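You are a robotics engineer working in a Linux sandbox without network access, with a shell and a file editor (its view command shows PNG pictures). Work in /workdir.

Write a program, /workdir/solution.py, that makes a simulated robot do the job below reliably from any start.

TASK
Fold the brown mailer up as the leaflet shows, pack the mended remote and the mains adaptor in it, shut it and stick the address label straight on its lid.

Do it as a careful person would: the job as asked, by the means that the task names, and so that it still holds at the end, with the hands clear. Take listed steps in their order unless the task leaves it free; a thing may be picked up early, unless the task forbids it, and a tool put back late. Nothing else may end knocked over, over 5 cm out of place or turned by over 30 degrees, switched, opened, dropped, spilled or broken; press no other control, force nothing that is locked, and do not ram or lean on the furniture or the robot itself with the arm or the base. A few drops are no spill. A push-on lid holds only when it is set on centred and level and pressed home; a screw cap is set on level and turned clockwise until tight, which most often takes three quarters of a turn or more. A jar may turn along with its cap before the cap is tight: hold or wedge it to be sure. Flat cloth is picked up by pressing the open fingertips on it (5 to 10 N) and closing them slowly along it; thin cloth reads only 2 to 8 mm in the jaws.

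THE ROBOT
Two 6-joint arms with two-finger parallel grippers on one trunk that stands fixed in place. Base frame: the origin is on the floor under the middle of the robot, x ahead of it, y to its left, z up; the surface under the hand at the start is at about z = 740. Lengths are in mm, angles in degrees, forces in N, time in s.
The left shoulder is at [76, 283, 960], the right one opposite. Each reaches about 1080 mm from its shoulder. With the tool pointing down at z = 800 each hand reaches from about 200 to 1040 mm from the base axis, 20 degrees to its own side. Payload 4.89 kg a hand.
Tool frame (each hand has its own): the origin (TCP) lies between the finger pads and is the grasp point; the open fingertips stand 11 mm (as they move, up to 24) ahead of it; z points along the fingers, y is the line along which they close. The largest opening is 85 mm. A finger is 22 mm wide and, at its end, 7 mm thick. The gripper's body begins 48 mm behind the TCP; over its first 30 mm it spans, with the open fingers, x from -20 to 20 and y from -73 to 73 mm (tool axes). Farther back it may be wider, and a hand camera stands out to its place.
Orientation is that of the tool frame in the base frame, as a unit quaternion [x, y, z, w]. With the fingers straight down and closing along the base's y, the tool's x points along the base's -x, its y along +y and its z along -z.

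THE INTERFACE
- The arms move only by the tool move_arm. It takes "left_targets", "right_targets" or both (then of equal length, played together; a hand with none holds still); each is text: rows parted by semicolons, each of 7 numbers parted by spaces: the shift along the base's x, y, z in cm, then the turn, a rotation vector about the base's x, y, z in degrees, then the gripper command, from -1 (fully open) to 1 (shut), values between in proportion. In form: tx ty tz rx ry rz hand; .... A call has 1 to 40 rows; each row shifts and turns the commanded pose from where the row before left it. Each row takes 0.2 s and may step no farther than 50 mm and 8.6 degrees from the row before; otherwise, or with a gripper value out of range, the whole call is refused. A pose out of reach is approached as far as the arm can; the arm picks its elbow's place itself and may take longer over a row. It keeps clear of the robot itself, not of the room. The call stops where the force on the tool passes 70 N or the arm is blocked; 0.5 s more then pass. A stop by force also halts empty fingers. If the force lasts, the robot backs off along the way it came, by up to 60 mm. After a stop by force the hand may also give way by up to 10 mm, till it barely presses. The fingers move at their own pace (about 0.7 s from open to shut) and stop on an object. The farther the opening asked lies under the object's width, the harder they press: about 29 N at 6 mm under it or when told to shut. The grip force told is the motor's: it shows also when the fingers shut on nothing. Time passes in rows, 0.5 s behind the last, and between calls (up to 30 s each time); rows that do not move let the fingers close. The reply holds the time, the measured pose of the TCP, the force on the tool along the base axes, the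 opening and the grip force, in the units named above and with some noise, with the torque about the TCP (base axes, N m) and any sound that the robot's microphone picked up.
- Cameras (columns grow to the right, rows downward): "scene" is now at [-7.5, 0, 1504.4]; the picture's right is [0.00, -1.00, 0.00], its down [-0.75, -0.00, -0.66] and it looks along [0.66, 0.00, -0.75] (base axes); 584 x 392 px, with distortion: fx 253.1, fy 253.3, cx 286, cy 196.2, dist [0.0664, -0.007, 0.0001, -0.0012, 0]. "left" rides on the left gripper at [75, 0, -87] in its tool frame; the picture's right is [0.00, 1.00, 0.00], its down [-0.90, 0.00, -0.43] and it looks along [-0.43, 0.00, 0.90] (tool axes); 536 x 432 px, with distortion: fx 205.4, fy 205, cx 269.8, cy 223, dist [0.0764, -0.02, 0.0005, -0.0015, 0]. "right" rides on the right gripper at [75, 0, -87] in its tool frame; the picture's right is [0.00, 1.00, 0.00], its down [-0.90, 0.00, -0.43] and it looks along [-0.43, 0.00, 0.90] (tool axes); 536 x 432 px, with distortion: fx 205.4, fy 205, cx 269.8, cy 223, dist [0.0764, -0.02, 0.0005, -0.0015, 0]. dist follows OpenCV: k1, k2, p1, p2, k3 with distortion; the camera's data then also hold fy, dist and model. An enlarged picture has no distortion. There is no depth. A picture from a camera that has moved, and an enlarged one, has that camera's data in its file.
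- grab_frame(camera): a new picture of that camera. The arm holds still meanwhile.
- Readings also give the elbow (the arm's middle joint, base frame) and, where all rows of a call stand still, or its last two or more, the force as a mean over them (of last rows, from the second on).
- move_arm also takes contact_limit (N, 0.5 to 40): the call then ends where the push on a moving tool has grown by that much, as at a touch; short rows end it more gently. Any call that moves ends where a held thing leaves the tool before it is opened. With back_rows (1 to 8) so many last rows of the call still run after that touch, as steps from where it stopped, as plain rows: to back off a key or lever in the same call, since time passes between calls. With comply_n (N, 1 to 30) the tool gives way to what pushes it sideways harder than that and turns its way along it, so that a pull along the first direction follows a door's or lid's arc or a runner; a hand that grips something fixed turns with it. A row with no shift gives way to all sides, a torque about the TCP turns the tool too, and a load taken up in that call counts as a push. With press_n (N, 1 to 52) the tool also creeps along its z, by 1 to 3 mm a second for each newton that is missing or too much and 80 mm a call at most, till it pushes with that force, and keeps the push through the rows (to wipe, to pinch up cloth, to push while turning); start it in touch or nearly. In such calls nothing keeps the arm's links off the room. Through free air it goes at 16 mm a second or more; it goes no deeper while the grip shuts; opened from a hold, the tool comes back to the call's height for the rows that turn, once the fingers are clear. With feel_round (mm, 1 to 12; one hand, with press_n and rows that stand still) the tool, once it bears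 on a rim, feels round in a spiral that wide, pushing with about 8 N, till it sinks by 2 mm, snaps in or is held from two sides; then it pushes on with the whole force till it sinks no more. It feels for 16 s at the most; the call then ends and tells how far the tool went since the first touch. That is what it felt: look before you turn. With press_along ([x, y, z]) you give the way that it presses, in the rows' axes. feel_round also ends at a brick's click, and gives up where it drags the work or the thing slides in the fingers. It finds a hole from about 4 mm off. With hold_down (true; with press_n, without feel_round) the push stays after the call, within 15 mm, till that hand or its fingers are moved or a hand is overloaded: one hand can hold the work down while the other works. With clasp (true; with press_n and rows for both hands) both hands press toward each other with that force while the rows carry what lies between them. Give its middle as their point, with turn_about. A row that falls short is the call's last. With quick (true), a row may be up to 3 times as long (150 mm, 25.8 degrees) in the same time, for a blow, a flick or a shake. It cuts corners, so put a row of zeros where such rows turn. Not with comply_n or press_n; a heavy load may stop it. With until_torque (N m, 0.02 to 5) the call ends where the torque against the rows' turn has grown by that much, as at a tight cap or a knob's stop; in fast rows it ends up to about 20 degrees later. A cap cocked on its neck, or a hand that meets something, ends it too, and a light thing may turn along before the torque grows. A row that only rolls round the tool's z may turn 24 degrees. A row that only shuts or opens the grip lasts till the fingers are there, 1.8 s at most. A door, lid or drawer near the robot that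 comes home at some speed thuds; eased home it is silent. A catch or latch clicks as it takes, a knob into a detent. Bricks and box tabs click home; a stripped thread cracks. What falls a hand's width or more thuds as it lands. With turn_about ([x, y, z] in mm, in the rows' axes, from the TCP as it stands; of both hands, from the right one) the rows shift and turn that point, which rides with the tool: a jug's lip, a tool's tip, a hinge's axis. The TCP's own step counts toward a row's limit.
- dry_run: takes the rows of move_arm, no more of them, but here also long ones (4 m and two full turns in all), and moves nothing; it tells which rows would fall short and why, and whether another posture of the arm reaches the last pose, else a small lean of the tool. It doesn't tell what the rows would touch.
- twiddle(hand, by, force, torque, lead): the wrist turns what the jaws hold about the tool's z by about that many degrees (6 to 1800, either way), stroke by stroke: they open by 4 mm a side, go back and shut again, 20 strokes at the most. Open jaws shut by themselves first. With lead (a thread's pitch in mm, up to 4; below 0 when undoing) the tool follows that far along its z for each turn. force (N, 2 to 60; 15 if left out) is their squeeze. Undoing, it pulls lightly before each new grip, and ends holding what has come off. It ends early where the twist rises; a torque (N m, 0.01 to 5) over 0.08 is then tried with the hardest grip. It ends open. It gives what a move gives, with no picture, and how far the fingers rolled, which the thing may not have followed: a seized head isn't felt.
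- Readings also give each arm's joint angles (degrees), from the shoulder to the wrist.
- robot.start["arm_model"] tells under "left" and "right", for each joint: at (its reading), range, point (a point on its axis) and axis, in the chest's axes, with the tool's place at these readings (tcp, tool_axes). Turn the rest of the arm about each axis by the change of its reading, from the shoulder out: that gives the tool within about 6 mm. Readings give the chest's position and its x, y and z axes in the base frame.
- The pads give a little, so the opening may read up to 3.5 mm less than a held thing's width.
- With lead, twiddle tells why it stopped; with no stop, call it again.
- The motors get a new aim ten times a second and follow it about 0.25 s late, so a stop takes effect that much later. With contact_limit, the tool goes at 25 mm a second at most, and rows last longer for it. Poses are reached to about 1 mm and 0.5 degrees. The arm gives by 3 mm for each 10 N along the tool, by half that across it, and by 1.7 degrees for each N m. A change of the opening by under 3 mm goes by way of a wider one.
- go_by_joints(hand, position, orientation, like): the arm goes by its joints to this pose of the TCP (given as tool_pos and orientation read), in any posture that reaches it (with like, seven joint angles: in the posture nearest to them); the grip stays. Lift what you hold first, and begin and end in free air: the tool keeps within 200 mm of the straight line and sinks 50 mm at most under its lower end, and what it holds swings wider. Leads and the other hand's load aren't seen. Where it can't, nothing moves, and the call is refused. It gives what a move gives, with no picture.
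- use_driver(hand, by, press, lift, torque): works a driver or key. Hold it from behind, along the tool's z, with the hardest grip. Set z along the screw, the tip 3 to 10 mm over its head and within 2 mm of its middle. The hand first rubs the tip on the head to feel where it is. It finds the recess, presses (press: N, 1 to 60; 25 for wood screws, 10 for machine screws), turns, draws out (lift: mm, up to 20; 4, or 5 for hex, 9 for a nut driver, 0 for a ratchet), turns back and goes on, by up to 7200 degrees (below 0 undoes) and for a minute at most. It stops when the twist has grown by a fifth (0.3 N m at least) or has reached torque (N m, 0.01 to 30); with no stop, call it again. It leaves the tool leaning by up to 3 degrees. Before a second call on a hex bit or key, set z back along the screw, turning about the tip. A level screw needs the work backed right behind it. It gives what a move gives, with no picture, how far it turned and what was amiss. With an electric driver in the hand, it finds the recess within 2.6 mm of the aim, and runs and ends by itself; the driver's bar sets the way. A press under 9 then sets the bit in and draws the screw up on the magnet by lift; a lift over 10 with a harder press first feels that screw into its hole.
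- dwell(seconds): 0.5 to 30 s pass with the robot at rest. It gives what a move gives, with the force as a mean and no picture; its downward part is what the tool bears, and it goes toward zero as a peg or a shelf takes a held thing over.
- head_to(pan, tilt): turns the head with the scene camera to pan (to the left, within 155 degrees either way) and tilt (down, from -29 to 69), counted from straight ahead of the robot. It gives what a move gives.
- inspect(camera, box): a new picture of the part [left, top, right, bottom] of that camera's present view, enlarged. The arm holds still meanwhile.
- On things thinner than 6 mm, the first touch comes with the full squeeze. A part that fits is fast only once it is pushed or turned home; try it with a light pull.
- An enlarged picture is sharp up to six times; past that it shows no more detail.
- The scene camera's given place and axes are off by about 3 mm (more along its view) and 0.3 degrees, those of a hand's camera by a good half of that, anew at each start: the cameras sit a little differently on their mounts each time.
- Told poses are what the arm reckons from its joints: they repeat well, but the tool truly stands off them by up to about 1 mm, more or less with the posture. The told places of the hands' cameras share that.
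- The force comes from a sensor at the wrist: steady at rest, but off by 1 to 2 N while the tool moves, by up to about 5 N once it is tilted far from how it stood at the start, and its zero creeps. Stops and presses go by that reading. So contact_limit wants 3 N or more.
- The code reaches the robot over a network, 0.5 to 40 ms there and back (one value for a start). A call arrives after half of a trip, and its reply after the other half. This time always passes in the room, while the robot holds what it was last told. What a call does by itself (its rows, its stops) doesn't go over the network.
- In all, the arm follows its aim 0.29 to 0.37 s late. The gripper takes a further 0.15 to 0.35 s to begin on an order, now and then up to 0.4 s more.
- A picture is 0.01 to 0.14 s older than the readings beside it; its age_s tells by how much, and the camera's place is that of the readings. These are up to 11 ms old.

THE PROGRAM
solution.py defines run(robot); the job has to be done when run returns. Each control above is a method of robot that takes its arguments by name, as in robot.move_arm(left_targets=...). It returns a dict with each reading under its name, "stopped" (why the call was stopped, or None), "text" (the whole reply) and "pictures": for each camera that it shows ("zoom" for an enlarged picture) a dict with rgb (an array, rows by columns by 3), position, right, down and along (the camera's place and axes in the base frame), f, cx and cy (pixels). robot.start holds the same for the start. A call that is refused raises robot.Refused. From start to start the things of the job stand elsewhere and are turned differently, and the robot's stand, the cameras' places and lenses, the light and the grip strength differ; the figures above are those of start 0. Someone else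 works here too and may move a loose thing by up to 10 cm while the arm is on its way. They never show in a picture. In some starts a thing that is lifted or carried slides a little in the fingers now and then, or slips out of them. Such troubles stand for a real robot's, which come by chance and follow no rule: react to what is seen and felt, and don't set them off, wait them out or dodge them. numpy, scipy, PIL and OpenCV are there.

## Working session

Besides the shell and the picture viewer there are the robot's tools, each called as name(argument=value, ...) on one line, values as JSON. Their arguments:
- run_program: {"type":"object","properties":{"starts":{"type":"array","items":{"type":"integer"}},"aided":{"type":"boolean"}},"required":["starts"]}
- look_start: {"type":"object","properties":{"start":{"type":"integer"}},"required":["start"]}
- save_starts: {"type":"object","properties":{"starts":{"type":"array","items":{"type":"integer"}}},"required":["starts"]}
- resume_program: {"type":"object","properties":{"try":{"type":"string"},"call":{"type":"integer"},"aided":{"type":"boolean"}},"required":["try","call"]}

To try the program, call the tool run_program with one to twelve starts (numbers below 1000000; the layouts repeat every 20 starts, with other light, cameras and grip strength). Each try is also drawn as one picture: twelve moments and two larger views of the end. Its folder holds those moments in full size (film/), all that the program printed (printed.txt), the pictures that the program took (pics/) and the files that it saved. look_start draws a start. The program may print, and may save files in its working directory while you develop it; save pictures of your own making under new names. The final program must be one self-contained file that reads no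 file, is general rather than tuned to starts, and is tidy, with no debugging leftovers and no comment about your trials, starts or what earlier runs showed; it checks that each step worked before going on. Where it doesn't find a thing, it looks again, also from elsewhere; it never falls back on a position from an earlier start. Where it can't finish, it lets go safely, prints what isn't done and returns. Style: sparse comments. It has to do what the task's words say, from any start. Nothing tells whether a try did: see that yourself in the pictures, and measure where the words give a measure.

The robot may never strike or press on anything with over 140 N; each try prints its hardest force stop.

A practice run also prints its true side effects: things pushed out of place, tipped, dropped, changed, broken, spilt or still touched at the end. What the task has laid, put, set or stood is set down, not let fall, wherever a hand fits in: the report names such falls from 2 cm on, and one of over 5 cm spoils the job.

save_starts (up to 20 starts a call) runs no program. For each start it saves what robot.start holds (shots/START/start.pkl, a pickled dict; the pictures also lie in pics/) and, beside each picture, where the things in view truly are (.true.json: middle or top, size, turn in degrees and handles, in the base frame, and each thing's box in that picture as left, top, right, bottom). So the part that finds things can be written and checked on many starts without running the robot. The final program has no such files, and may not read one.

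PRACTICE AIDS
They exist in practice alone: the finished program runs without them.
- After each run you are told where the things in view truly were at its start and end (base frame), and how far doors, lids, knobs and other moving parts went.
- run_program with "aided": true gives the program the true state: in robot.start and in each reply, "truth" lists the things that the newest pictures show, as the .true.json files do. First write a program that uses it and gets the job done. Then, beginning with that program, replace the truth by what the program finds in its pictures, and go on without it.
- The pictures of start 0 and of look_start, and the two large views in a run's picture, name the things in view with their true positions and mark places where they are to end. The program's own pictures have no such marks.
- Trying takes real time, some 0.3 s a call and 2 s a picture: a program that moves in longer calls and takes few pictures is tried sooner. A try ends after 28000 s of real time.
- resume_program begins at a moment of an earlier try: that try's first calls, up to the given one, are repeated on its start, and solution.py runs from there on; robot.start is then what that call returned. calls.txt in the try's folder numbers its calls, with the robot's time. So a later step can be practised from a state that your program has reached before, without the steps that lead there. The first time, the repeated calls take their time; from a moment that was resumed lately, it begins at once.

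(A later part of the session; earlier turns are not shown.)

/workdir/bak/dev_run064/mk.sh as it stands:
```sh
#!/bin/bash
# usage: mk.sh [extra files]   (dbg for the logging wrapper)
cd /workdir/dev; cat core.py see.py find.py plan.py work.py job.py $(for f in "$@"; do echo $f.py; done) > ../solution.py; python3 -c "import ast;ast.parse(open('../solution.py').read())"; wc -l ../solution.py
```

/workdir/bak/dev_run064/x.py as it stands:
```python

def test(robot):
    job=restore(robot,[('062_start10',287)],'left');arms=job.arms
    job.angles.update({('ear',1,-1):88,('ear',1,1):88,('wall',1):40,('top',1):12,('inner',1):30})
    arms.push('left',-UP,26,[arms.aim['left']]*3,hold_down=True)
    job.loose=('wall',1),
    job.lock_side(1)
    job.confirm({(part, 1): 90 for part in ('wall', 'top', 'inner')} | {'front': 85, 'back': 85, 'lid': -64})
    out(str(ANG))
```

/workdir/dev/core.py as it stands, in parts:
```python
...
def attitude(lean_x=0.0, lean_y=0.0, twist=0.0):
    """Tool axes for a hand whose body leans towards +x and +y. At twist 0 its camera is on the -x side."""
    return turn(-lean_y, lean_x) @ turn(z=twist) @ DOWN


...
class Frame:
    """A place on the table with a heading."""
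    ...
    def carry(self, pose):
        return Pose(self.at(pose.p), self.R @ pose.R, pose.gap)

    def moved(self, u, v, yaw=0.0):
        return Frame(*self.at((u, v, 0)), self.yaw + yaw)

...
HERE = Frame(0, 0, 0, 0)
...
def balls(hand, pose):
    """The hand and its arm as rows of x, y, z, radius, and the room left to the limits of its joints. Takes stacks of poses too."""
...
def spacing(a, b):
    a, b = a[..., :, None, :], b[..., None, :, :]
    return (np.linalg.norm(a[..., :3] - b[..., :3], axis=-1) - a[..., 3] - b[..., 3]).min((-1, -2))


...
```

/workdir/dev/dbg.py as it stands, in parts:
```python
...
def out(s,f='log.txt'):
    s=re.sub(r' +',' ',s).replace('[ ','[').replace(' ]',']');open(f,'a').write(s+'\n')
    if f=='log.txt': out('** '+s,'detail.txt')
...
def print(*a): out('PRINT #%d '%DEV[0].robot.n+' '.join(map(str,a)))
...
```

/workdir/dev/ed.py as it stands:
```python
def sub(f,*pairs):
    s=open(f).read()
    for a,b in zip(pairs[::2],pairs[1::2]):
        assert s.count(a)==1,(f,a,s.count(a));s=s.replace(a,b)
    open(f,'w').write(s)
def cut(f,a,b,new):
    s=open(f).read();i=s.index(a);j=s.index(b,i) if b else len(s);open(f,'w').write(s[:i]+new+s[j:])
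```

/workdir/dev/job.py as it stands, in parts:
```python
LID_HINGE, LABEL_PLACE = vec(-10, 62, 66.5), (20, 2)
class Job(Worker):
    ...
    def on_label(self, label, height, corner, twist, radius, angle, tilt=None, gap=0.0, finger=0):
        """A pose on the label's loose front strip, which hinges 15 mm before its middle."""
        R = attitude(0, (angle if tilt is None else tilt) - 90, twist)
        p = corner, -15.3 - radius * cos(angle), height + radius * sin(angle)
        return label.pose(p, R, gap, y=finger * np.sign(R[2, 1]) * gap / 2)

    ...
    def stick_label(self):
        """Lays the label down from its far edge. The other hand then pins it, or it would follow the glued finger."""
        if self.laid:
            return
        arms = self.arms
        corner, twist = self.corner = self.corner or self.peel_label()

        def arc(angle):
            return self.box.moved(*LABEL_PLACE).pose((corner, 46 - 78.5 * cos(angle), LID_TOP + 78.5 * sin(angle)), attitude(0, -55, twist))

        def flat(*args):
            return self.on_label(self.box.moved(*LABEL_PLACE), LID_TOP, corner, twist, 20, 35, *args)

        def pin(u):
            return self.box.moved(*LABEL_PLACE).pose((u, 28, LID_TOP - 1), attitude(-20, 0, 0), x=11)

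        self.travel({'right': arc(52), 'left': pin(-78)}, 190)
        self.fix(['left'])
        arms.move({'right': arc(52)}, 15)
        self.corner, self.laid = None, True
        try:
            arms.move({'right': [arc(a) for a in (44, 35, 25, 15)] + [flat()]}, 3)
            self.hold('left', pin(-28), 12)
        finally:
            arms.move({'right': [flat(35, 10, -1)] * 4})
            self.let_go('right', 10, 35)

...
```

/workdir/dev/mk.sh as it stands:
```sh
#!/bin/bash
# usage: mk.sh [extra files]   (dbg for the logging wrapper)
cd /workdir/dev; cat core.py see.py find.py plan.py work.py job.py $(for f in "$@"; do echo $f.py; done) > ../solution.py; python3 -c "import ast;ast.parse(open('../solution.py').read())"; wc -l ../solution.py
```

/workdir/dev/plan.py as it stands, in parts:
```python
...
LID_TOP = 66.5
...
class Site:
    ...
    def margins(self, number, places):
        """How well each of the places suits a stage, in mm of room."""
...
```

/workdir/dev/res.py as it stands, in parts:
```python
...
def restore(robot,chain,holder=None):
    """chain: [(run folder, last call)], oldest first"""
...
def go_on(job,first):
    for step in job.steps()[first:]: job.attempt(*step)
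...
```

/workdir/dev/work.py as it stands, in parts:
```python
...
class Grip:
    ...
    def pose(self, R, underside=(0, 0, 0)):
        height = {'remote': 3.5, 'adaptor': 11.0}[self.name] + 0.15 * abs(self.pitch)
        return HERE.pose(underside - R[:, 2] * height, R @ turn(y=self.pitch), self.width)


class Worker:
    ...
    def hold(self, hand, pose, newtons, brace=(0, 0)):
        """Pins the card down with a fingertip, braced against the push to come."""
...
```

```bash
cd /workdir/dev; cat dbg.py res.py x.py d.sh t20.py
```

```text
import pickle,sys,time,traceback
np.set_printoptions(precision=1,suppress=True,linewidth=200)
SHORT={'right':'R','left':'L','front':'f','back':'b','ear':'E','wall':'W','inner':'i','outer':'o','top':'t','lid':'Lid','wing':'w','tuck':'T','flap':''}
TRUTH={};ANG={};SEEN={};FULL={'remote':'mended remote','adaptor':'mains adaptor','label':'address label','box':'brown mailer'};REC=[];DEV=[None]
def out(s,f='log.txt'):
    s=re.sub(r' +',' ',s).replace('[ ','[').replace(' ]',']');open(f,'a').write(s+'\n')
    if f=='log.txt': out('** '+s,'detail.txt')
def where(k=3):
    f=sys._getframe();names=[]
    while f and f.f_code.co_name!='run': names.append(f.f_code.co_name);f=f.f_back
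    return '/'.join([n for n in names[::-1] if n not in('attempt','g','where','move','_play','confirm','begin','look','look_over','wait','fit_mailer','<listcomp>','slow','fit_item','__init__','note')][-k:])
def thing(n):
    t=TRUTH.get(FULL[n]);return t and Frame(*t['centre'][:2],740.,t['yaw'])
def err(f,n,per=360):
    t=thing(n);return '%s%+.1f'%(f.local(t.o)[:2],wrap(t.yaw-f.yaw,per)) if t and f else '-'
class Spy:
    def __init__(s,r):
        s.r=r;s.start=r.start;s.Refused=r.Refused;s.n=0;s.see(r.start);s.t=0
    def see(s,r):
        for t in r.get('truth') or []:
            was=TRUTH.get(t['name'])
            if was and t['name'] in FULL.values() and np.linalg.norm(vec(*was['centre'])-t['centre'])>9 and 'drag' not in where(9) and not(DEV[0] and DEV[0].load) and not(t['name'].startswith('addr') and 'label' in where(9)):
                out('  JUMP #%d %s %s %s->%s yaw %s->%s'%(s.n,where(),t['name'],was['centre'],t['centre'],was['yaw'],t['yaw']))
            TRUTH[t['name']]=t
            if 'now' in t and t['name'].startswith('brown'): ANG[''.join(SHORT[w] for w in t['name'].split()[2:])]=t['now']
    def __getattr__(s,k):
        f=getattr(s.r,k)
        def g(**kw):
            r=f(**kw);s.n+=1;s.see(r);job=DEV[0]
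            if 'time_s' not in r: return r
            s.t=r['time_s'];o='#%d t%.0f %s'%(s.n,s.t,where())
            b=job.box or HERE
            for h in HANDS:
                if h+'_targets' in kw or job.holder and job.holder[0]==h:
                    R=Rotation.from_quat(r[h+'_orientation']).as_matrix();gap=min(85,r[h+'_finger_gap'])
                    o+=' %s%s F%s g%.1f'%(h[0],b.local(r[h+'_tool_pos']+R[:,2]*tip_reach(gap)),np.round(vec(*r[h+'_wrist_force'])@b.R).astype(int),gap)
            if thing('box'): o+=' box'+err(b,'box')
            for q,v in sorted(ANG.items()):
                if abs(v-SEEN.get(q,0))>1.4: o+=' %s=%.0f'%(q,v);SEEN[q]=v
            if job.load and FULL[job.load.name] in TRUTH:
                h=job.load.hand;R=Rotation.from_quat(r[h+'_orientation']).as_matrix();t=TRUTH[FULL[job.load.name]]
                o+=' load%s tilt%s'%((vec(*t['centre'])-r[h+'_tool_pos'])@R,t['tilt'])
            if 'label' in where(9) and FULL['label'] in TRUTH:
                t=TRUTH[FULL['label']];o+=' lab%s%+.0f/%s z%s'%(b.local(t['centre']),wrap(t['yaw']-b.yaw),t['tilt'],t['foot_top_z'])
            if r.get('stopped'): o+=' STOP '+r['stopped'][11:70]
            out(o+' '+r.get('heard',''),'detail.txt')
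            if r.get('stopped') and 'left the tool' not in r['stopped'] and 'touch' not in where(): out('  !STOP #%d %s %s'%(s.n,where(),r['stopped'][:110]))
            if 'thud' in r.get('heard',''): out('  !HEARD #%d %s %s'%(s.n,where(),r['heard']))
            for q in r:
                if 'short' in q or 'reach' in q: out('  !#%d %s %s: %s'%(s.n,where(),q[:50],str(r[q])[:100]))
            return r
        return g
KEYS={'front':'fW','back':'bW','lid':'Lid','flap':'T'}
for s_,n_ in((-1,'L'),(1,'R')): KEYS.update({('wing',s_):n_+'Lidw',('wall',s_):n_+'oW',('inner',s_):n_+'iW'})
SUBST=True;T0=time.time()
class Dev(Job):
    def look(s,hands=HANDS):
        views=super().look(hands);n=s.robot.n
        REC.append(dict(where=where(9),pics=[(n-len(hands)+1+k,h) for k,h in enumerate(hands)],shapes=s.arms.shapes(),mounts=dict(s.mounts),angles=dict(s.angles),
            box=s.box and (*s.box.o,s.box.yaw),table=(*s.site.table.o,s.site.table.yaw),truth=dict(TRUTH),ang=dict(ANG),
            tools={h:(s.arms.pose(h).p,s.arms.pose(h).R,s.arms.gap(h)) for h in HANDS},load=s.load and vars(s.load)))
        pickle.dump(REC,open('rec.pkl','wb'));return views
    def fit_mailer(s,views,guess,**k):
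        fit=super().fit_mailer(views,guess,**k);o='%s #%d t%.0f %s>%s %.2f/%d'%(where(2),s.robot.n,s.robot.t,err(guess,'box'),err(fit.frame,'box'),fit.share(),len(fit.found));t=thing('box')
        if SUBST and t and s.box and guess.offset(t,100)<14 and (fit.frame.offset(t,100)>5 or fit.share()<.76):
            o+=' SUBST?'
        out(o,'log.txt' if 'SUBST' in o or not fit.share()>.8 or not t or fit.frame.offset(t,100)>4 or not s.box else 'detail.txt');return fit
    def overview(s):
        views=super().overview()
        if s.loose: out('  read #%d '%s.robot.n+' '.join('%s %d/%d'%(KEYS[n],s.angles.get(n,0),ANG.get(KEYS[n],0)) for n in s.loose))
        return views
    def label_on_lid(s):
        f=super().label_on_lid();out('  label seen %s%+.1f err %s'%(s.box.local(f.o)[:2],wrap(f.yaw-s.box.yaw),err(f,'label')));return f
    def survey(s):
        super().survey();site=s.site
        out('survey %s mounts %s %s'%(' '.join(n[0]+err(f,n,360 if n=='label' else 180) for n,f in [*site.items.items(),('label',site.label)]),s.mounts['left'],s.mounts['right']))
    def attempt(s,stage,what,*a):
        super().attempt(stage,what,*a)
        now={k:round(v) for k,v in ANG.items()};ch=' '.join('%s=%d'%(k,v) for k,v in now.items() if abs(v-s.last.get(k,0))>4);s.last=now
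        out('== %s #%d t%.0f %s'%(what,s.robot.n,s.robot.t,ch));out('wall %.0f'%(time.time()-T0),'detail.txt');out('grip %s %s'%(s.arms.reply['left_grip_force'],s.arms.reply['right_grip_force']),'detail.txt')
        if stage==6 and thing('box'): out('   '+' '.join('%s%s%+.0f/%s'%(n[0],thing('box').local(TRUTH[FULL[n]]['centre']),wrap(thing(n).yaw-thing('box').yaw),TRUTH[FULL[n]]['tilt']) for n in('remote','adaptor','label') if thing(n)))
    last={}
    def drag(s,places):
        was=s.box;super().drag(places);out('drag #%d by %s%+.0f left %s%+.1f'%(s.robot.n,was.local(places[-1].o)[:2],wrap(places[-1].yaw-was.yaw),places[-1].local(s.box.o)[:2],wrap(s.box.yaw-places[-1].yaw)))
    def park(s,name,zone):
        super().park(name,zone);out('parked #%d %s %s'%(s.robot.n,name,err(s.site.items[name],name,180)))
_fit_item=fit_item
def fit_item(views,guess,name):
    fit=_fit_item(views,guess,name);out('  %s %s %s %.2f/%d'%(where(1),name,err(fit.frame,name,180),fit.share(),len(fit.found)),'log.txt' if not fit.share()>.7 else 'detail.txt');return fit
def print(*a): out('PRINT #%d '%DEV[0].robot.n+' '.join(map(str,a)))
_run=run;_Job=Job
def Job(robot):
    DEV[0]=Dev(Spy(robot));return DEV[0]
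def run(robot):
    try: _run(robot)
    except Exception: out(traceback.format_exc()[-900:])

import json,glob
from PIL import Image
def pic(f):
    p=json.load(open(f[:-4]+'.json'));p['rgb']=np.array(Image.open(f).convert('RGB'));return p
def records(d):
    d='/workdir/runs/'+d;R=pickle.load(open(d+'/rec.pkl','rb'));F=sorted(glob.glob(d+'/pics/*.png'),key=lambda f:int(f.split('/')[-1].split('_')[0]))
    for r in R[::-1]:
        r['files']=[F.pop() for _ in r['pics']][::-1];assert all(h in f for (_,h),f in zip(r['pics'],r['files']))
    return R
def views_of(r,mounts=None):
    return [View(pic(f),r['shapes'],h,(mounts or r['mounts'])[h]) for f,(_,h) in zip(r['files'],r['pics'])]
def restore(robot,chain,holder=None):
    """chain: [(run folder, last call)], oldest first"""
    job=Job(robot);recs=[]
    for d,call in chain:
        recs+=[(d,r) for r in records(d) if r['pics'][-1][0]<=call]
    job.robot.n=call;r=recs[-1][1]
    job.site=site=Site(Frame(*r['table']));job.mounts=r['mounts'];job.angles=dict(r['angles'])
    TRUTH.update(recs[1][1]['truth']);site.label=thing('label');site.items={n:thing(n) for n in ITEMS}
    site.map([v for d,q in recs[:2] for v in views_of(q,job.mounts)])
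    TRUTH.update(r['truth']);ANG.update(r['ang']);job.box=thing('box');job.robot.see(robot.start)
    site.items={n:thing(n) for n in ITEMS if np.linalg.norm(thing(n).o-job.box.o)>70}
    for h in HANDS:
        if job.arms.gap(h)<5: job.arms.aim[h].gap=0
    if holder: job.holder=holder,job.arms.tip(holder)
    return job
def go_on(job,first):
    for step in job.steps()[first:]: job.attempt(*step)
def run(robot):
    try: test(robot)
    except Exception: out(traceback.format_exc()[-900:])

def test(robot):
    job=restore(robot,[('064_start27',444)]);arms=job.arms
    job.angles.update({'back': 90, 'lid': 90, 'flap': 90})
    job.drag(job.site.way(6,job.box,job.box.moved(-50,30,-12)))
    out('margin %s'%job.site.margins(6,[job.box]));out(str(ANG))
    go_on(job,10)
#!/bin/bash
# usage: d.sh folder-glob [grep pattern] [max lines]: compact detail log without the idle holder
cd /workdir/runs; for d in $1; do echo "== $d"; grep -E "${2:-.}" $d/detail.txt | sed -E 's/ t[0-9]+ / /; s/[lr]\[[^]]*\] F\[[^]]*\] g0\.0 ([lr]\[)/\1/; s/\(right hand\)|\(left hand\)//' | cut -c1-${W:-170} | head -${3:-40}; done
from off import *
b=HERE
for corner in (-36,36):
  for twist in (0,180):
    R=Job.on_label(None,b.moved(*LABEL_PLACE),LID_TOP,corner,twist,20,35,35,10,-1)
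    for u,v in((-28,28),):
        L=b.moved(*LABEL_PLACE).pose((u,v,LID_TOP-1),attitude(-20,0,0),x=11)
        F=Frame(550,0,740,-90);A=balls('left',F.carry(L))[0][:15];B=balls('right',F.carry(R))[0][:15]
        print(corner,twist,spacing(A,B))
```

```bash
cd /workdir/dev; cat > t20.py <<'E'
from off import *
b=HERE
for corner in (-36,36):
  for twist in (0,180):
    R=Job.on_label(None,b.moved(*LABEL_PLACE),LID_TOP,corner,twist,20,35,35,10,-1)
    o=[]
    for u,v,lx,ly in((-28,28,-20,0),(-30,33,-20,0),(-30,33,-20,8),(-30,33,-20,15),(-30,33,-25,10)):
        L=b.moved(*LABEL_PLACE).pose((u,v,LID_TOP-1),attitude(lx,ly,0),x=11)
        F=Frame(550,0,740,-90);A=balls('left',F.carry(L))[0][:15];B=balls('right',F.carry(R))[0][:15]
        o.append(round(spacing(A,B),1))
    print(corner,twist,o)
E
./mk.sh dbg; python3 t20.py; cat plan.py; cat fake.py
```

```text
1683 ../solution.py
-36 0 [np.float64(3.9), np.float64(8.4), np.float64(21.5), np.float64(32.8), np.float64(25.6)]
-36 180 [np.float64(3.9), np.float64(8.4), np.float64(21.5), np.float64(32.8), np.float64(25.6)]
36 0 [np.float64(50.7), np.float64(54.6), np.float64(62.7), np.float64(66.6), np.float64(66.5)]
36 180 [np.float64(50.7), np.float64(54.6), np.float64(62.7), np.float64(66.6), np.float64(66.5)]


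ITEMS = {'remote': (42, 152, 16), 'adaptor': (43, 83, 23)}
LABEL, FEEDER = rectangle(92, 92, 75.2), (120, 118, 75, 36.7)
LID_TOP = 66.5
CAMERA = {-1: 0.0, 0: 90.0, 1: 180.0}


def stance(u, v, w, lean_u, lean_v, twist, gap=0.0):
    return HERE.pose((u, v, w), attitude(lean_u, lean_v, twist), gap)


def hull(points):
    corners = cv2.convexHull(np.vstack(points)[:, :2].astype(np.float32))[:, 0]
    return np.column_stack([corners, np.zeros(len(corners))])


class Stage:
    """A part of the job: the creases that it leaves bent, where it needs table under it, and the hands' outermost poses."""

    def __init__(self, name, angles, spots, pins, works, sides=(1,)):
        self.name, self.angles = name, angles
        self.spots = vec(*[(u * s, v, 0) for u, v in spots for s in sides], *rectangle(230, 160))
        flip = lambda s, u, v, w, lean_u, lean_v, twist, gap=0: stance(u * s, v, w, lean_u * s, lean_v, 90 + (twist - 90) * s, gap)
        self.pairs = [{HAND[-s]: flip(s, *pin), HAND[s]: flip(s, *work)} for s in sides for pin in pins for work in works]


def side_stage(s):
    works = [(142, -62, 35, 0, -5, -8, 55), (142, 62, 35, 0, 5, 188, 55), (58, -40, 35, 0, -5, 150), (58, 40, 35, 0, 5, 30),
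             (254, 0, 0, -2, 0, 180), (195, 0, 52, 20, 0, 180), (218, 0, 40, 45, 0, 90, 52), (110, 24, 27, 0, -42, 90, 17),
             (110, 24, 20, -16, -42, 90, 17)]
    angles = {('ear', s, -1): 88, ('ear', s, 1): 88, ('wall', s): 90, ('top', s): 90, ('inner', s): 90}
    return Stage(HAND[s] + ' side', angles, [(258, 0)], [(-30, 0, 7, -22, 0, 0)], works, (s,))


STAGES = [Stage('wings', {('wing', -1): 92, ('wing', 1): 92}, [(168, 192)], [(-15, 192, 7, -20, 0, 0)],
                [(164, 192, 0, -2, 0, 180), (150, 192, 0, 8, 0, 180)], (-1, 1)),
          Stage('tuck flap', {'flap': 53}, [(0, 319)], [(0, 315, 0, -22, -2, 90)], [(0, 145, 3, 22, 0, 90)]),
          Stage('back wall', {'back': 82, 'lid': -64}, [(0, 240)], [(-25, -15, 7, -15, -25, 90)],
                [(89, 172, 10, 0, 22, 90, 40), (89, 122, 50, 0, -60, 90), (89, 70, 114, 0, -58, 90), (89, 23, 68, 0, -26, 90)]),
          Stage('front wall', {'front': 85}, [(0, -75)], [(22, -143, 0, -15, 2, 90), (-35, -20, 20, -20, -12, 90), (-35, -135, 7, -20, -12, 90)], [(38, 20, 7, 22, 0, 180)]),
          side_stage(1), side_stage(-1),
          Stage('lid', {}, [], [(-107, -10, 67, -20, 0, 0)],
                [(89, 116, 130, 0, 20, 90, 40), (89, 0, 160, 0, -57, 90), (-10, 146, 193, 0, 10, 180, 60), (-10, -20, 110, 0, -15, 180, 60),
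                 (-10, -56, 68, 0, 15, 180, 85), (56, -58, 98, 0, -55, 0), (56, -5, 128, 0, -55, 0)])]


def angles_before(number):
    return {name: angle for stage in STAGES[:number] for name, angle in stage.angles.items()}


def footprint(number, spots=True):
    return hull(mailer_faces(angles_before(number)) + [STAGES[number].spots] * spots)


class Site:
    """The table, what stands on it, and what room that leaves."""

    def __init__(self, table):
        self.table, self.label, self.items = table, None, {}
        self.chart = Chart(table, (-300, -300), (1100, 640), 4.0)
        self.top = (self.chart.u > 4) & (self.chart.v > 4) & (self.chart.v < TABLE_DEPTH - 8)
        self.inside = self.chart.distance(~self.top)
        self.tall = self.clutter = np.full(self.top.shape, 999.0)

    def map(self, views):
        """Charts what is neither wood, card nor a known thing. Large things count as tall."""
        known = [frame.at(face) for name, frame in self.items.items() for face in block(*ITEMS[name])]
        known += [self.label.at(face) for face in block(*FEEDER) + [LABEL]]
        cold = np.zeros(self.top.shape, np.uint8)
        for view in views:
            warmth = view.read(self.chart.points()) @ WARM
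            hidden = self.chart.fill([view.onto(face, TABLE_Z) for face in known], 18)
            cold |= (warmth < np.nanmedian(warmth[self.top]) - 0.25) & ~hidden & (self.inside > 16)
        cold = cv2.morphologyEx(cold, cv2.MORPH_OPEN, np.ones((2, 2)))
        cv2.drawContours(cold, cv2.findContours(cold, cv2.RETR_EXTERNAL, cv2.CHAIN_APPROX_SIMPLE)[0], -1, 1, -1)
        large = cv2.morphologyEx(cold, cv2.MORPH_OPEN, np.ones((21, 21)))
        self.tall = np.minimum(self.chart.distance(np.maximum.accumulate(cold & (self.chart.distance(large) < 25))), 999)
        self.clutter = np.minimum(self.chart.distance(cold), self.tall)

    def to_feeder(self, points):
        if self.label is None:
            return np.full(points.shape[:-1], 999.0)
        return np.linalg.norm(np.maximum(np.abs(self.label.local(points) - (0, 25, 0)) - (60, 71, 76), 0), axis=-1)

    def room(self, hand, pose, feeder=True):
        """The arm's shape, and the least room that it has to its limits, to the robot and to the fixed things."""
        shape, room = balls(hand, pose)
        centres, radius = shape[..., :-6, :3], shape[..., :-6, 3]
        x, y, z = np.moveaxis(centres, -1, 0)
        _, deep, high = np.moveaxis(self.table.local(centres), -1, 0)
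        gaps = [np.hypot(np.maximum(x - 145, 0), np.maximum(z - 910, 0)), np.hypot(x + 20, y) - 80,
                TABLE_DEPTH + np.where(high + radius > 270, -15, 18) - deep, np.where(np.arange(x.shape[-1]) > 5, high, 999),
                np.hypot(self.chart.pick(self.tall, centres), np.maximum(high - 285, 0))] + [self.to_feeder(centres)] * feeder
        return shape, np.minimum(room, (np.min(gaps, 0) - radius).min(-1))

    def room_both(self, poses, lifts=(0,)):
        """The least room with either hand lifted by any of the lifts. That between the hands themselves is left to their poses."""
        lefts, rights = ([self.room(hand, poses[hand].shifted(UP * up)) for up in lifts] for hand in HANDS)
        gaps = [spacing(a[..., i:, :], b[..., j:, :]) - 8 for (a, _), (b, _) in itertools.product(lefts, rights) for i, j in ((15, 0), (0, 15))]
        return np.min(gaps + [room for _, room in lefts + rights], 0)

    def room_flat(self, outline):
        """The room between a flat outline and the fixed things."""
        wall = TABLE_DEPTH + 18 - self.table.local(outline)[..., 1]
        return np.min([wall, self.chart.pick(self.clutter, outline), self.to_feeder(outline)], 0).min(-1)

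    def margins(self, number, places):
        """How well each of the places suits a stage, in mm of room."""
        origins, turns = np.array([place.o for place in places]), np.array([place.R for place in places])
        put = lambda points: origins[:, None] + points @ turns.transpose(0, 2, 1)
        along, deep, _ = np.moveaxis(self.table.local(put(STAGES[number].spots)), -1, 0)
        least = np.minimum(np.min([along, deep, TABLE_DEPTH - deep], 0).min(-1) + 15, self.room_flat(put(beads(footprint(number, False), 20)[0])) - 4)
        for pair in STAGES[number].pairs:
            good = least > -10
            poses = {h: Pose(origins[good] + turns[good] @ p.p, turns[good] @ p.R, p.gap) for h, p in pair.items()}
            least[good] = np.minimum(least[good], self.room_both(poses, (0, 70)))
        return least

    def crowding(self, number, places):
        """For each place, how many of the items lie in the mailer's way."""
        outline = footprint(number)[:, :2].astype(np.float32)
        rims = [frame.at(beads(rectangle(*ITEMS[name][:2]), 30)[0]) for name, frame in self.items.items()]
        return vec(*[sum(any(cv2.pointPolygonTest(outline, p, True) > -6 for p in place.local(points)[:, :2]) for points in rims) for place in places])

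    def way(self, number, start, goal):
        """Places from start to goal, with the shift ahead of the turn or behind it if the fixed things call for that."""
        swing, shares = wrap(goal.yaw - start.yaw), np.linspace(0, 1, 3 + int(start.offset(goal, 300) / 25))
        ways = [[Frame(*start.o + (goal.o - start.o) * min(1, t * max(1, lead)), start.yaw + swing * min(1, t * max(1, 1 / lead))) for t in shares]
                for lead in (1, 2, 0.5, 5, 0.2)]
        outline = beads(footprint(number, False), 20)[0]
        return max(ways, key=lambda places: min(15, *(self.room_flat(place.at(outline)) for place in places[1:])))

    def chain(self, number, start):
        """Places for the stages from this one on, as few as will do: a list of (stages, way there)."""
        places = [self.table.moved(*p) for p in itertools.product(range(140, 480, 20), range(80, 400, 15), range(-60, 61, 10))]
        margins = np.array([self.margins(k, places) for k in range(number, len(STAGES))])
        chain = []
        while len(margins):
            least = np.minimum.accumulate(margins)
            count = max(1, int((least.max(1) >= 13).sum()))
            score = np.minimum(least[count - 1], 35) - 0.03 * vec(*[start.offset(place) for place in places]) + 10 * (least[count - 1] >= 13)
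            best = np.argsort(-score)[:30]
            goal = places[best[np.argmax(score[best] - 4 * self.crowding(number, [places[k] for k in best]))]]
            chain.append((range(number, number + count), self.way(number, start, goal)))
            number, start, margins = number + count, goal, margins[count:]
        return chain

    def swept(self, chain):
        moving = [place.at(footprint(stages[0], False)) for stages, places in chain for place in places]
        return self.chart.fill(moving + [places[-1].at(footprint(number)) for stages, places in chain for number in stages])

    def lies_in(self, name, zone):
        return self.chart.pick(self.chart.distance(zone), self.items[name].at(beads(rectangle(*ITEMS[name][:2]), 10)[0])).min() < 8

    def spots(self, name, zone):
        """Free places for an item and the fingers beside it, the best first: roomy, well within reach, and near."""
        others = self.chart.fill([frame.at(rectangle(*ITEMS[other][:2])) for other, frame in self.items.items() if other != name], 22)
        free = np.min([self.chart.distance(zone | others), self.inside + 8, self.clutter, self.to_feeder(self.chart.points()) - 15], 0)
        outline = np.vstack([beads(rectangle(*ITEMS[name][:2]), 20)[0], rectangle(66, 22)])
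        places = [self.table.moved(*p) for p in itertools.product(range(30, 800, 15), range(30, 530, 15), range(0, 180, 15))]
        room = self.chart.pick(free, np.array([place.at(outline) for place in places])).min(1)
        far = vec(*[min(math.dist(place.o[:2], SHOULDER[hand][:2]) for hand in HANDS) for place in places])
        score = np.minimum(room, 32) - 0.2 * np.maximum(far - 770, 0) - 0.015 * vec(*[self.items[name].offset(place, 40, 180) for place in places])
        return [places[k] for k in np.argsort(-score) if room[k] > 10]
from data import *
import re,time,traceback
src=''.join(open('/workdir/dev/%s.py'%n).read() for n in('core','see','find','plan','work','job'))
src=re.sub(r"raise Slip\(.*","pass",src).replace('GIVE = 0.25','GIVE = 0.0').replace("self.load = None\n            self.seek","return\n            self.seek")
exec(src)
np.set_printoptions(precision=0,suppress=True,linewidth=200)
T=pickle.load(open('/workdir/dev/tables.pkl','rb'))
def fr(t): return Frame(*t['centre'][:2],740,t['yaw'])
class Fake:
    Refused=KeyboardInterrupt
    def __init__(s,n):
        st=start(n);s.P={h:Pose(st[h+'_tool_pos'],Rotation.from_quat(st[h+'_orientation']).as_matrix(),85) for h in HANDS};s.rec=[];s.stage='';s.start=s.rep();s.t=0
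    def rep(s):
        r={'stopped':None,'text':''}
        for h,p in s.P.items():
            r.update({h+'_tool_pos':p.p.copy(),h+'_orientation':Rotation.from_matrix(p.R).as_quat(),h+'_finger_gap':p.gap,h+'_wrist_force':[0,0,0],h+'_ft_torque':[0,0,0]})
        return r
    def move_arm(s,**k):
        rows={h:[list(map(float,r.split())) for r in k[h+'_targets'].split(';')] for h in HANDS if h+'_targets' in k}
        assert len({len(r) for r in rows.values()})==1
        f=sys._getframe();names=[]
        while f: names.append(f.f_code.co_name);f=f.f_back
        tag='/'.join([n for n in names[::-1] if n not in('<module>','attempt','go','move','_play','move_arm','confirm','look_over','begin')][-3:])
        for i in range(len(next(iter(rows.values())))):
            for h in rows:
                r=rows[h][i];p=s.P[h];assert np.linalg.norm(r[:3])<=5 and np.linalg.norm(r[3:6])<=8.6,(r,tag)
                s.P[h]=Pose(p.p+np.array(r[:3])*10,turn(*r[3:6])@p.R,(1-r[6])*42.5)
            s.t+=max(.2,np.linalg.norm(r[:3])*.4*('contact_limit' in k));s.rec.append((tag,dict(s.P)))
        s.t+=.5
        return s.rep()
    def dwell(s,seconds): s.t+=seconds;return s.rep()
class OK:
    def __init__(s,views,frame,*a,**k): s.frame=frame
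    def share(s): return 1.
Fit=OK;OK.found=np.ones(3)
class Silhouette:
    def __init__(s,*a): pass
    def place(s,f,a): return f
    def bends(s,f,a,l): return a
def go(n):
    t0=time.time();f=Fake(n);job=Job(f);job.look=lambda hands=0:[]
    tr=truth(n);site=job.site=Site(Frame(*T[n]));table=site.table
    job.rise(HANDS,320);job.look_over(table.at((410,215,0)),420,380);job.look_over(table.at((390,215,0)),260,380,(0,180))
    site.label=fr(tr['address label']);site.items={'remote':fr(tr['mended remote']),'adaptor':fr(tr['mains adaptor'])};job.box=fr(tr['brown mailer'])
    p=f'/workdir/runs/048_start{n}/survey.pkl'
    if glob.glob(p):
        D=pickle.load(open(p,'rb'));site.map([View(D[c],D['shapes'],c) for c in HANDS])
    else:
        m=site.chart.fill([site.table.at(rectangle(420,200)+(765,460,0))]);site.tall=site.clutter=site.chart.distance(m)
    ev=[]
    for name in ('drag','park'):
        def w(*a,g=getattr(job,name),name=name):
            g(*a);ev.append(name[0]+str(k)+(':%s%d'%(a[0][0],min(math.dist(site.items[a[0]].o[:2],SHOULDER[h][:2]) for h in HANDS)) if name=='park' else ''))
        setattr(job,name,w)
    try:
        for k,step in enumerate(job.steps()): job.attempt(*step)
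    except Trouble as e: print(n,'TROUBLE',step[1],e,f.rec[-1][0])
    S={h:stack([P[h] for _,P in f.rec]) for h in HANDS};bad={}
    for h in HANDS: S[h].gap=30
    (a,l),(b,r)=(site.room(h,S[h],False) for h in HANDS);sp=np.minimum(spacing(a[:,15:],b),spacing(a,b[:,15:]))-10;hh=spacing(a[:,:15],b[:,:15])+10
    for k,(tag,_) in enumerate(f.rec):
        for key,v in (('L',l[k]),('R',r[k]),('S',sp[k]),('H',hh[k])):
            if v<3: bad[tag+':'+key]=min(bad.get(tag+':'+key,99),int(v))
    print(n,'t%d cpu%d'%(f.t,time.time()-t0),' '.join(ev),bad,flush=True)
    return job,f
if __name__=='__main__':
    for n in map(int,sys.argv[1:]): go(n)
```

```bash
cd /workdir/dev; python3 - <<'E'
from ed import *
sub('job.py',"pose((u, 28, LID_TOP - 1), attitude(-20, 0, 0), x=11)","pose((u, 32, LID_TOP - 1), attitude(-20, 9, 0), x=11)","self.hold('left', pin(-28), 12)","self.hold('left', pin(-30), 12)")
E
cat > x.py <<'E'

def test(robot):
    job=restore(robot,[('064_start27',444)]);arms=job.arms
    job.angles.update({'back': 90, 'lid': 90, 'flap': 90})
    out('margin %s'%job.site.margins(6,[job.box]));out(str(ANG))
    go_on(job,10)
E
(python3 fake.py 0 7 > f1.txt 2>&1 &  python3 fake.py 3 13 > f2.txt 2>&1; wait); cat f1.txt f2.txt; ./mk.sh dbg res x
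```

```text
0 t1224 cpu47 p0:r577 p0:a747 d0 d7 {}
7 t1266 cpu60 p0:r508 p0:a550 d0 d5 d7 {}
3 t1382 cpu64 p0:r330 p0:a621 d0 d0 d3 d3 d3 d5 d7 {}
13 t1359 cpu56 p0:r421 p0:a301 d0 d0 d0 d4 d4 d7 {}
1721 ../solution.py
```

resume_program(try="064_start27", call=444, aided=true)

```text
start 27: the program ran to its end; ended at 1081 s after 69 calls; force stops 0; side effects: none; picture: runs/067_start27/film.png
truly, at the start (base frame, mm): brown mailer middle [525.0, 72.0, 741.0], turned -73.0 degrees; mended remote middle [320.0, 217.0, 748.0], turned -74.0 degrees; brown mailer inside top [529.0, 73.0, 743.0], turned -73.0 degrees; mains adaptor middle [587.0, 349.0, 751.0], turned -79.0 degrees; address label middle [752.0, -268.0, 815.0], turned -44.0 degrees; brown mailer right inner wall middle [584.0, -124.0, 741.0], turned to 0.0 degrees (shut 90.0, open 0.0); brown mailer right wall top middle [574.0, -91.0, 741.0], turned to 0.0 degrees (shut 90.0, open 0.0); brown mailer right outer wall middle [563.0, -56.0, 741.0], turned to -0.0 degrees (shut 90.0, open 0.0); brown mailer right front ear middle [474.0, -73.0, 741.0], turned to -0.0 degrees (shut 90.0, open 0.0); brown mailer right back ear middle [647.0, -21.0, 741.0], turned to 0.0 degrees (shut 90.0, open 0.0); label feeder middle [778.0, -241.0, 777.0], turned -44.0 degrees; brown mailer left inner wall middle [466.0, 268.0, 741.0], turned to 0.0 degrees (shut 90.0, open 0.0); brown mailer left wall top middle [476.0, 234.0, 741.0], turned to 0.0 degrees (shut 90.0, open 0.0); brown mailer left outer wall middle [487.0, 200.0, 741.0], turned to -0.0 degrees (shut 90.0, open 0.0); brown mailer left back ear middle [576.0, 216.0, 741.0], turned to 0.0 degrees (shut 90.0, open 0.0);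 brown mailer right lid wing middle [732.0, 15.0, 741.0], turned to 0.0 degrees (shut 90.0, open 0.0)
truly, at the end (base frame, mm): brown mailer middle [523.0, 80.0, 741.0], turned -75.0 degrees; address label middle [534.0, 62.0, 806.0], turned -74.0 degrees; brown mailer left wall top middle [498.0, 175.0, 807.0], turned to 86.5 degrees (shut 90.0, open 0.0); brown mailer right wall top middle [548.0, -14.0, 807.0], turned to 83.2 degrees (shut 90.0, open 0.0); brown mailer lid middle [527.0, 82.0, 804.0], turned to 95.2 degrees (shut 90.0, open 0.0); brown mailer left front ear middle [463.0, 166.0, 775.0], turned to 89.5 degrees (shut 90.0, open 0.0); brown mailer left inner wall middle [499.0, 171.0, 775.0], turned to 92.8 degrees (shut 90.0, open 0.0); brown mailer left outer wall middle [497.0, 178.0, 774.0], turned to 89.5 degrees (shut 90.0, open 0.0); brown mailer right lid wing middle [551.0, -5.0, 780.0], turned to 89.4 degrees (shut 90.0, open 0.0); brown mailer right inner wall middle [547.0, -11.0, 775.0], turned to 96.2 degrees (shut 90.0, open 0.0); brown mailer right outer wall middle [548.0, -17.0, 774.0], turned to 89.6 degrees (shut 90.0, open 0.0); brown mailer tuck flap middle [470.0, 66.0, 773.0], turned to 83.8 degrees (shut 90.0, open 0.0); brown mailer front wall middle [463.0, 64.0, 774.0], turned to 84.8 degrees (shut 90.0, open 0.0); brown mailer back wall middle [581.0, 96.0, 774.0], turned to 87.1 degrees (shut 90.0, open 0.0); brown mailer right front ear middle [513.0, -23.0, 775.0], turned to 89.5 degrees (shut 90.0, open 0.0); label feeder middle [778.0, -241.0, 777.0], turned -44.0 degrees
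truly, parts that move: brown mailer right inner wall turns from 90 (shut) to 0 (open) degrees: 0 at the start, 0 to 96.2 on the way, 96.2 at the end; brown mailer right wall top turns from 90 (shut) to 0 (open) degrees: 0 at the start, 0 to 83.2 on the way, 83.2 at the end; brown mailer right outer wall turns from 90 (shut) to 0 (open) degrees: -0 at the start, -0 to 89.6 on the way, 89.6 at the end; brown mailer right front ear turns from 90 (shut) to 0 (open) degrees: -0 at the start, -0 to 89.5 on the way, 89.5 at the end; brown mailer right back ear turns from 90 (shut) to 0 (open) degrees: 0 at the start, 0 to 0 on the way, 0 at the end; brown mailer left inner wall turns from 90 (shut) to 0 (open) degrees: 0 at the start, 0 to 92.8 on the way, 92.8 at the end; brown mailer left wall top turns from 90 (shut) to 0 (open) degrees: 0 at the start, 0 to 86.6 on the way, 86.5 at the end; brown mailer left outer wall turns from 90 (shut) to 0 (open) degrees: -0 at the start, -0 to 89.6 on the way, 89.5 at the end
```

```bash
cd /workdir/dev; cut -c1-200 ../runs/067_start27/log.txt | head -20; W=220 ./d.sh 067_start27 'stick_label' 40 | tail -22
```

```text
margin [3.8]
{'LWt': 86.6, 'RWt': 83.2, 'Lid': 95.0, 'LfE': 89.5, 'LiW': 92.8, 'LoW': 89.6, 'RLidw': 89.4, 'RiW': 96.1, 'RoW': 89.6, 'fW': 84.9, 'T': 84.0, 'bW': 87.2, 'RfE': 89.5, 'RbE': 89.5, 'LbE': 89.5, 'LLidw
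== stick the label on #474 t1017 LWt=87 RWt=83 Lid=95 LfE=90 LiW=93 LoW=90 RLidw=89 RiW=96 RoW=90 fW=85 T=84 bW=87 RfE=90 RbE=90 LbE=90 LLidw=95
 r[1.9 26.4 11.]+91/0 a[2.6 -21.4 14.]-89/0 l[20.5 6.9 66.]+1/2
 label seen [20.6 3.3]+0.6 err [-0.1 -0.3]+0.5
 read #513 Lid 77/95
 label seen [20.5 3.3]+0.6 err [0.1 -0.2]+0.5
== press the label down #513 t1081 
 r[1.6 25.4 11.]+91/0 a[2.3 -22.4 14.]-89/0 l[20.2 6. 66.]+1/2
#453 stick_label/peel_label/settle r[442.2 122.5 87.] F[-2 4 -6] g21.9 box[0. 0.]+0.0 lab[395.7 132.1 79.]+31/0 z[814.0, 824.0] 
#454 stick_label/peel_label/grip r[442.1 122.4 86.8] F[-2 3 -6] g0.3 box[0. 0.]+0.0 lab[395.7 132.1 84.]+31/0 z[814.0, 834.0] 
#455 go_on/stick_label/peel_label r[433.2 136.2 95.9] F[-3 -4 -2] g0.3 box[0. 0.]+0.0 lab[395.7 132.1 90.]+31/0 z[814.0, 846.0] 
#456 go_on/stick_label/peel_label r[433.1 136.2 95.9] F[-4 -4 -5] g0.3 box[0. 0.]+0.0 lab[395.7 132.1 90.]+31/0 z[814.0, 846.0] 
#457 go_on/stick_label/peel_label r[435.2 137.6 99.6] F[-1 0 -1] g0.3 box[0. 0.]+0.0 lab[398.4 134.5 93.]+31/6 z[815.0, 850.0] 
#458 go_on/stick_label/peel_label r[435.2 137.5 102.7] F[-1 0 -1] g0.3 box[0. 0.]+0.0 lab[398.4 134.5 94.]+30/11 z[815.0, 854.0] 
#459 go_on/stick_label/peel_label r[435.2 137.6 107.] F[-1 0 -1] g0.3 box[0. 0.]+0.0 lab[398.4 134.5 97.]+30/16 z[815.0, 858.0] 
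#460 go_on/stick_label/peel_label r[433.6 137.1 194.4] F[-1 0 -1] g0.3 box[0. 0.]+0.0 lab[403.7 119.6 159.]+31/90 z[852.0, 946.0] 
#461 go_on/stick_label/travel r[56.2 -1. 189.5] F[-1 4 -4] g0.3 box[0. 0.]+0.0 lab[22.2 21. 164.]+6/48 z[868.0, 940.0] 
#462 go_on/stick_label/fix box[0. 0.]+0.0 lab[22.4 21.9 164.]+6/48 z[867.0, 940.0] 
stick_label/fix #463 [0. 0.]+0.0>[0.8 -3.8]+0.0 1.00/80
#464 test/go_on/stick_label r[56.3 -0.4 127.8] F[-1 4 -4] g0.3 box[0.8 -3.8]+0.0 lab[22.3 22.5 103.]+5/48 z[808.0, 878.0] 
#465 test/go_on/stick_label r[56.4 -30.2 77.1] F[-1 2 -4] g0.3 box[0.8 -3.8]+0.0 lab[20.6 4.3 74.]+1/2 z[804.0, 823.0] 
#466 stick_label/hold/settle l[-0.5 34.4 76.2] F[0 -1 2] g0.0 box[0.8 -3.8]+0.0 lab[20.6 4.3 74.]+1/2 z[804.0, 823.0] 
#467 stick_label/hold/settle l[0.4 34. 77.2] F[0 0 1] g0.0 box[0.8 -3.8]+0.0 lab[20.6 4.3 74.]+1/2 z[804.0, 823.0] 
#468 go_on/stick_label/hold l[0.4 34.1 71.7] F[-1 -4 12] g0.0 box[0.8 -3.8]+0.0 lab[20.6 4.3 73.]+1/2 z[804.0, 823.0] 
#469 stick_label/hold/bear l[0.4 34.2 71.8] F[-1 -3 10] g0.0 box[0.8 -3.8]+0.0 lab[20.6 4.3 73.]+1/2 z[804.0, 823.0] 
#470 stick_label/hold/bear l[0.4 34.2 71.6] F[-1 -1 12] g0.0 box[0.8 -3.8]+0.0 lab[20.6 4.3 73.]+1/2 z[804.0, 823.0] 
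#471 stick_label/hold/pin l[0.4 34.2 71.6] F[-1 -1 12] g0.0 box[0.8 -3.8]+0.0 lab[20.6 4.3 73.]+1/2 z[804.0, 823.0] 
#472 test/go_on/stick_label r[56.7 -27.5 81.5] F[-1 3 -4] g10.0 box[0.8 -3.9]+0.0 lab[19.6 4.5 74.]+1/2 z[804.0, 824.0] 
#473 stick_label/let_go/grip r[56.7 -27.5 81.4] F[-1 4 -4] g10.0 box[0.8 -3.9]+0.0 lab[19.6 4.5 74.]+1/2 z[804.0, 824.0] 
#474 go_on/stick_label/let_go r[56.7 -55.8 101.3] F[-1 4 -5] g10.0 box[0.8 -3.9]+0.0 lab[21.3 3. 66.]+1/2 z[804.0, 808.0] 
```

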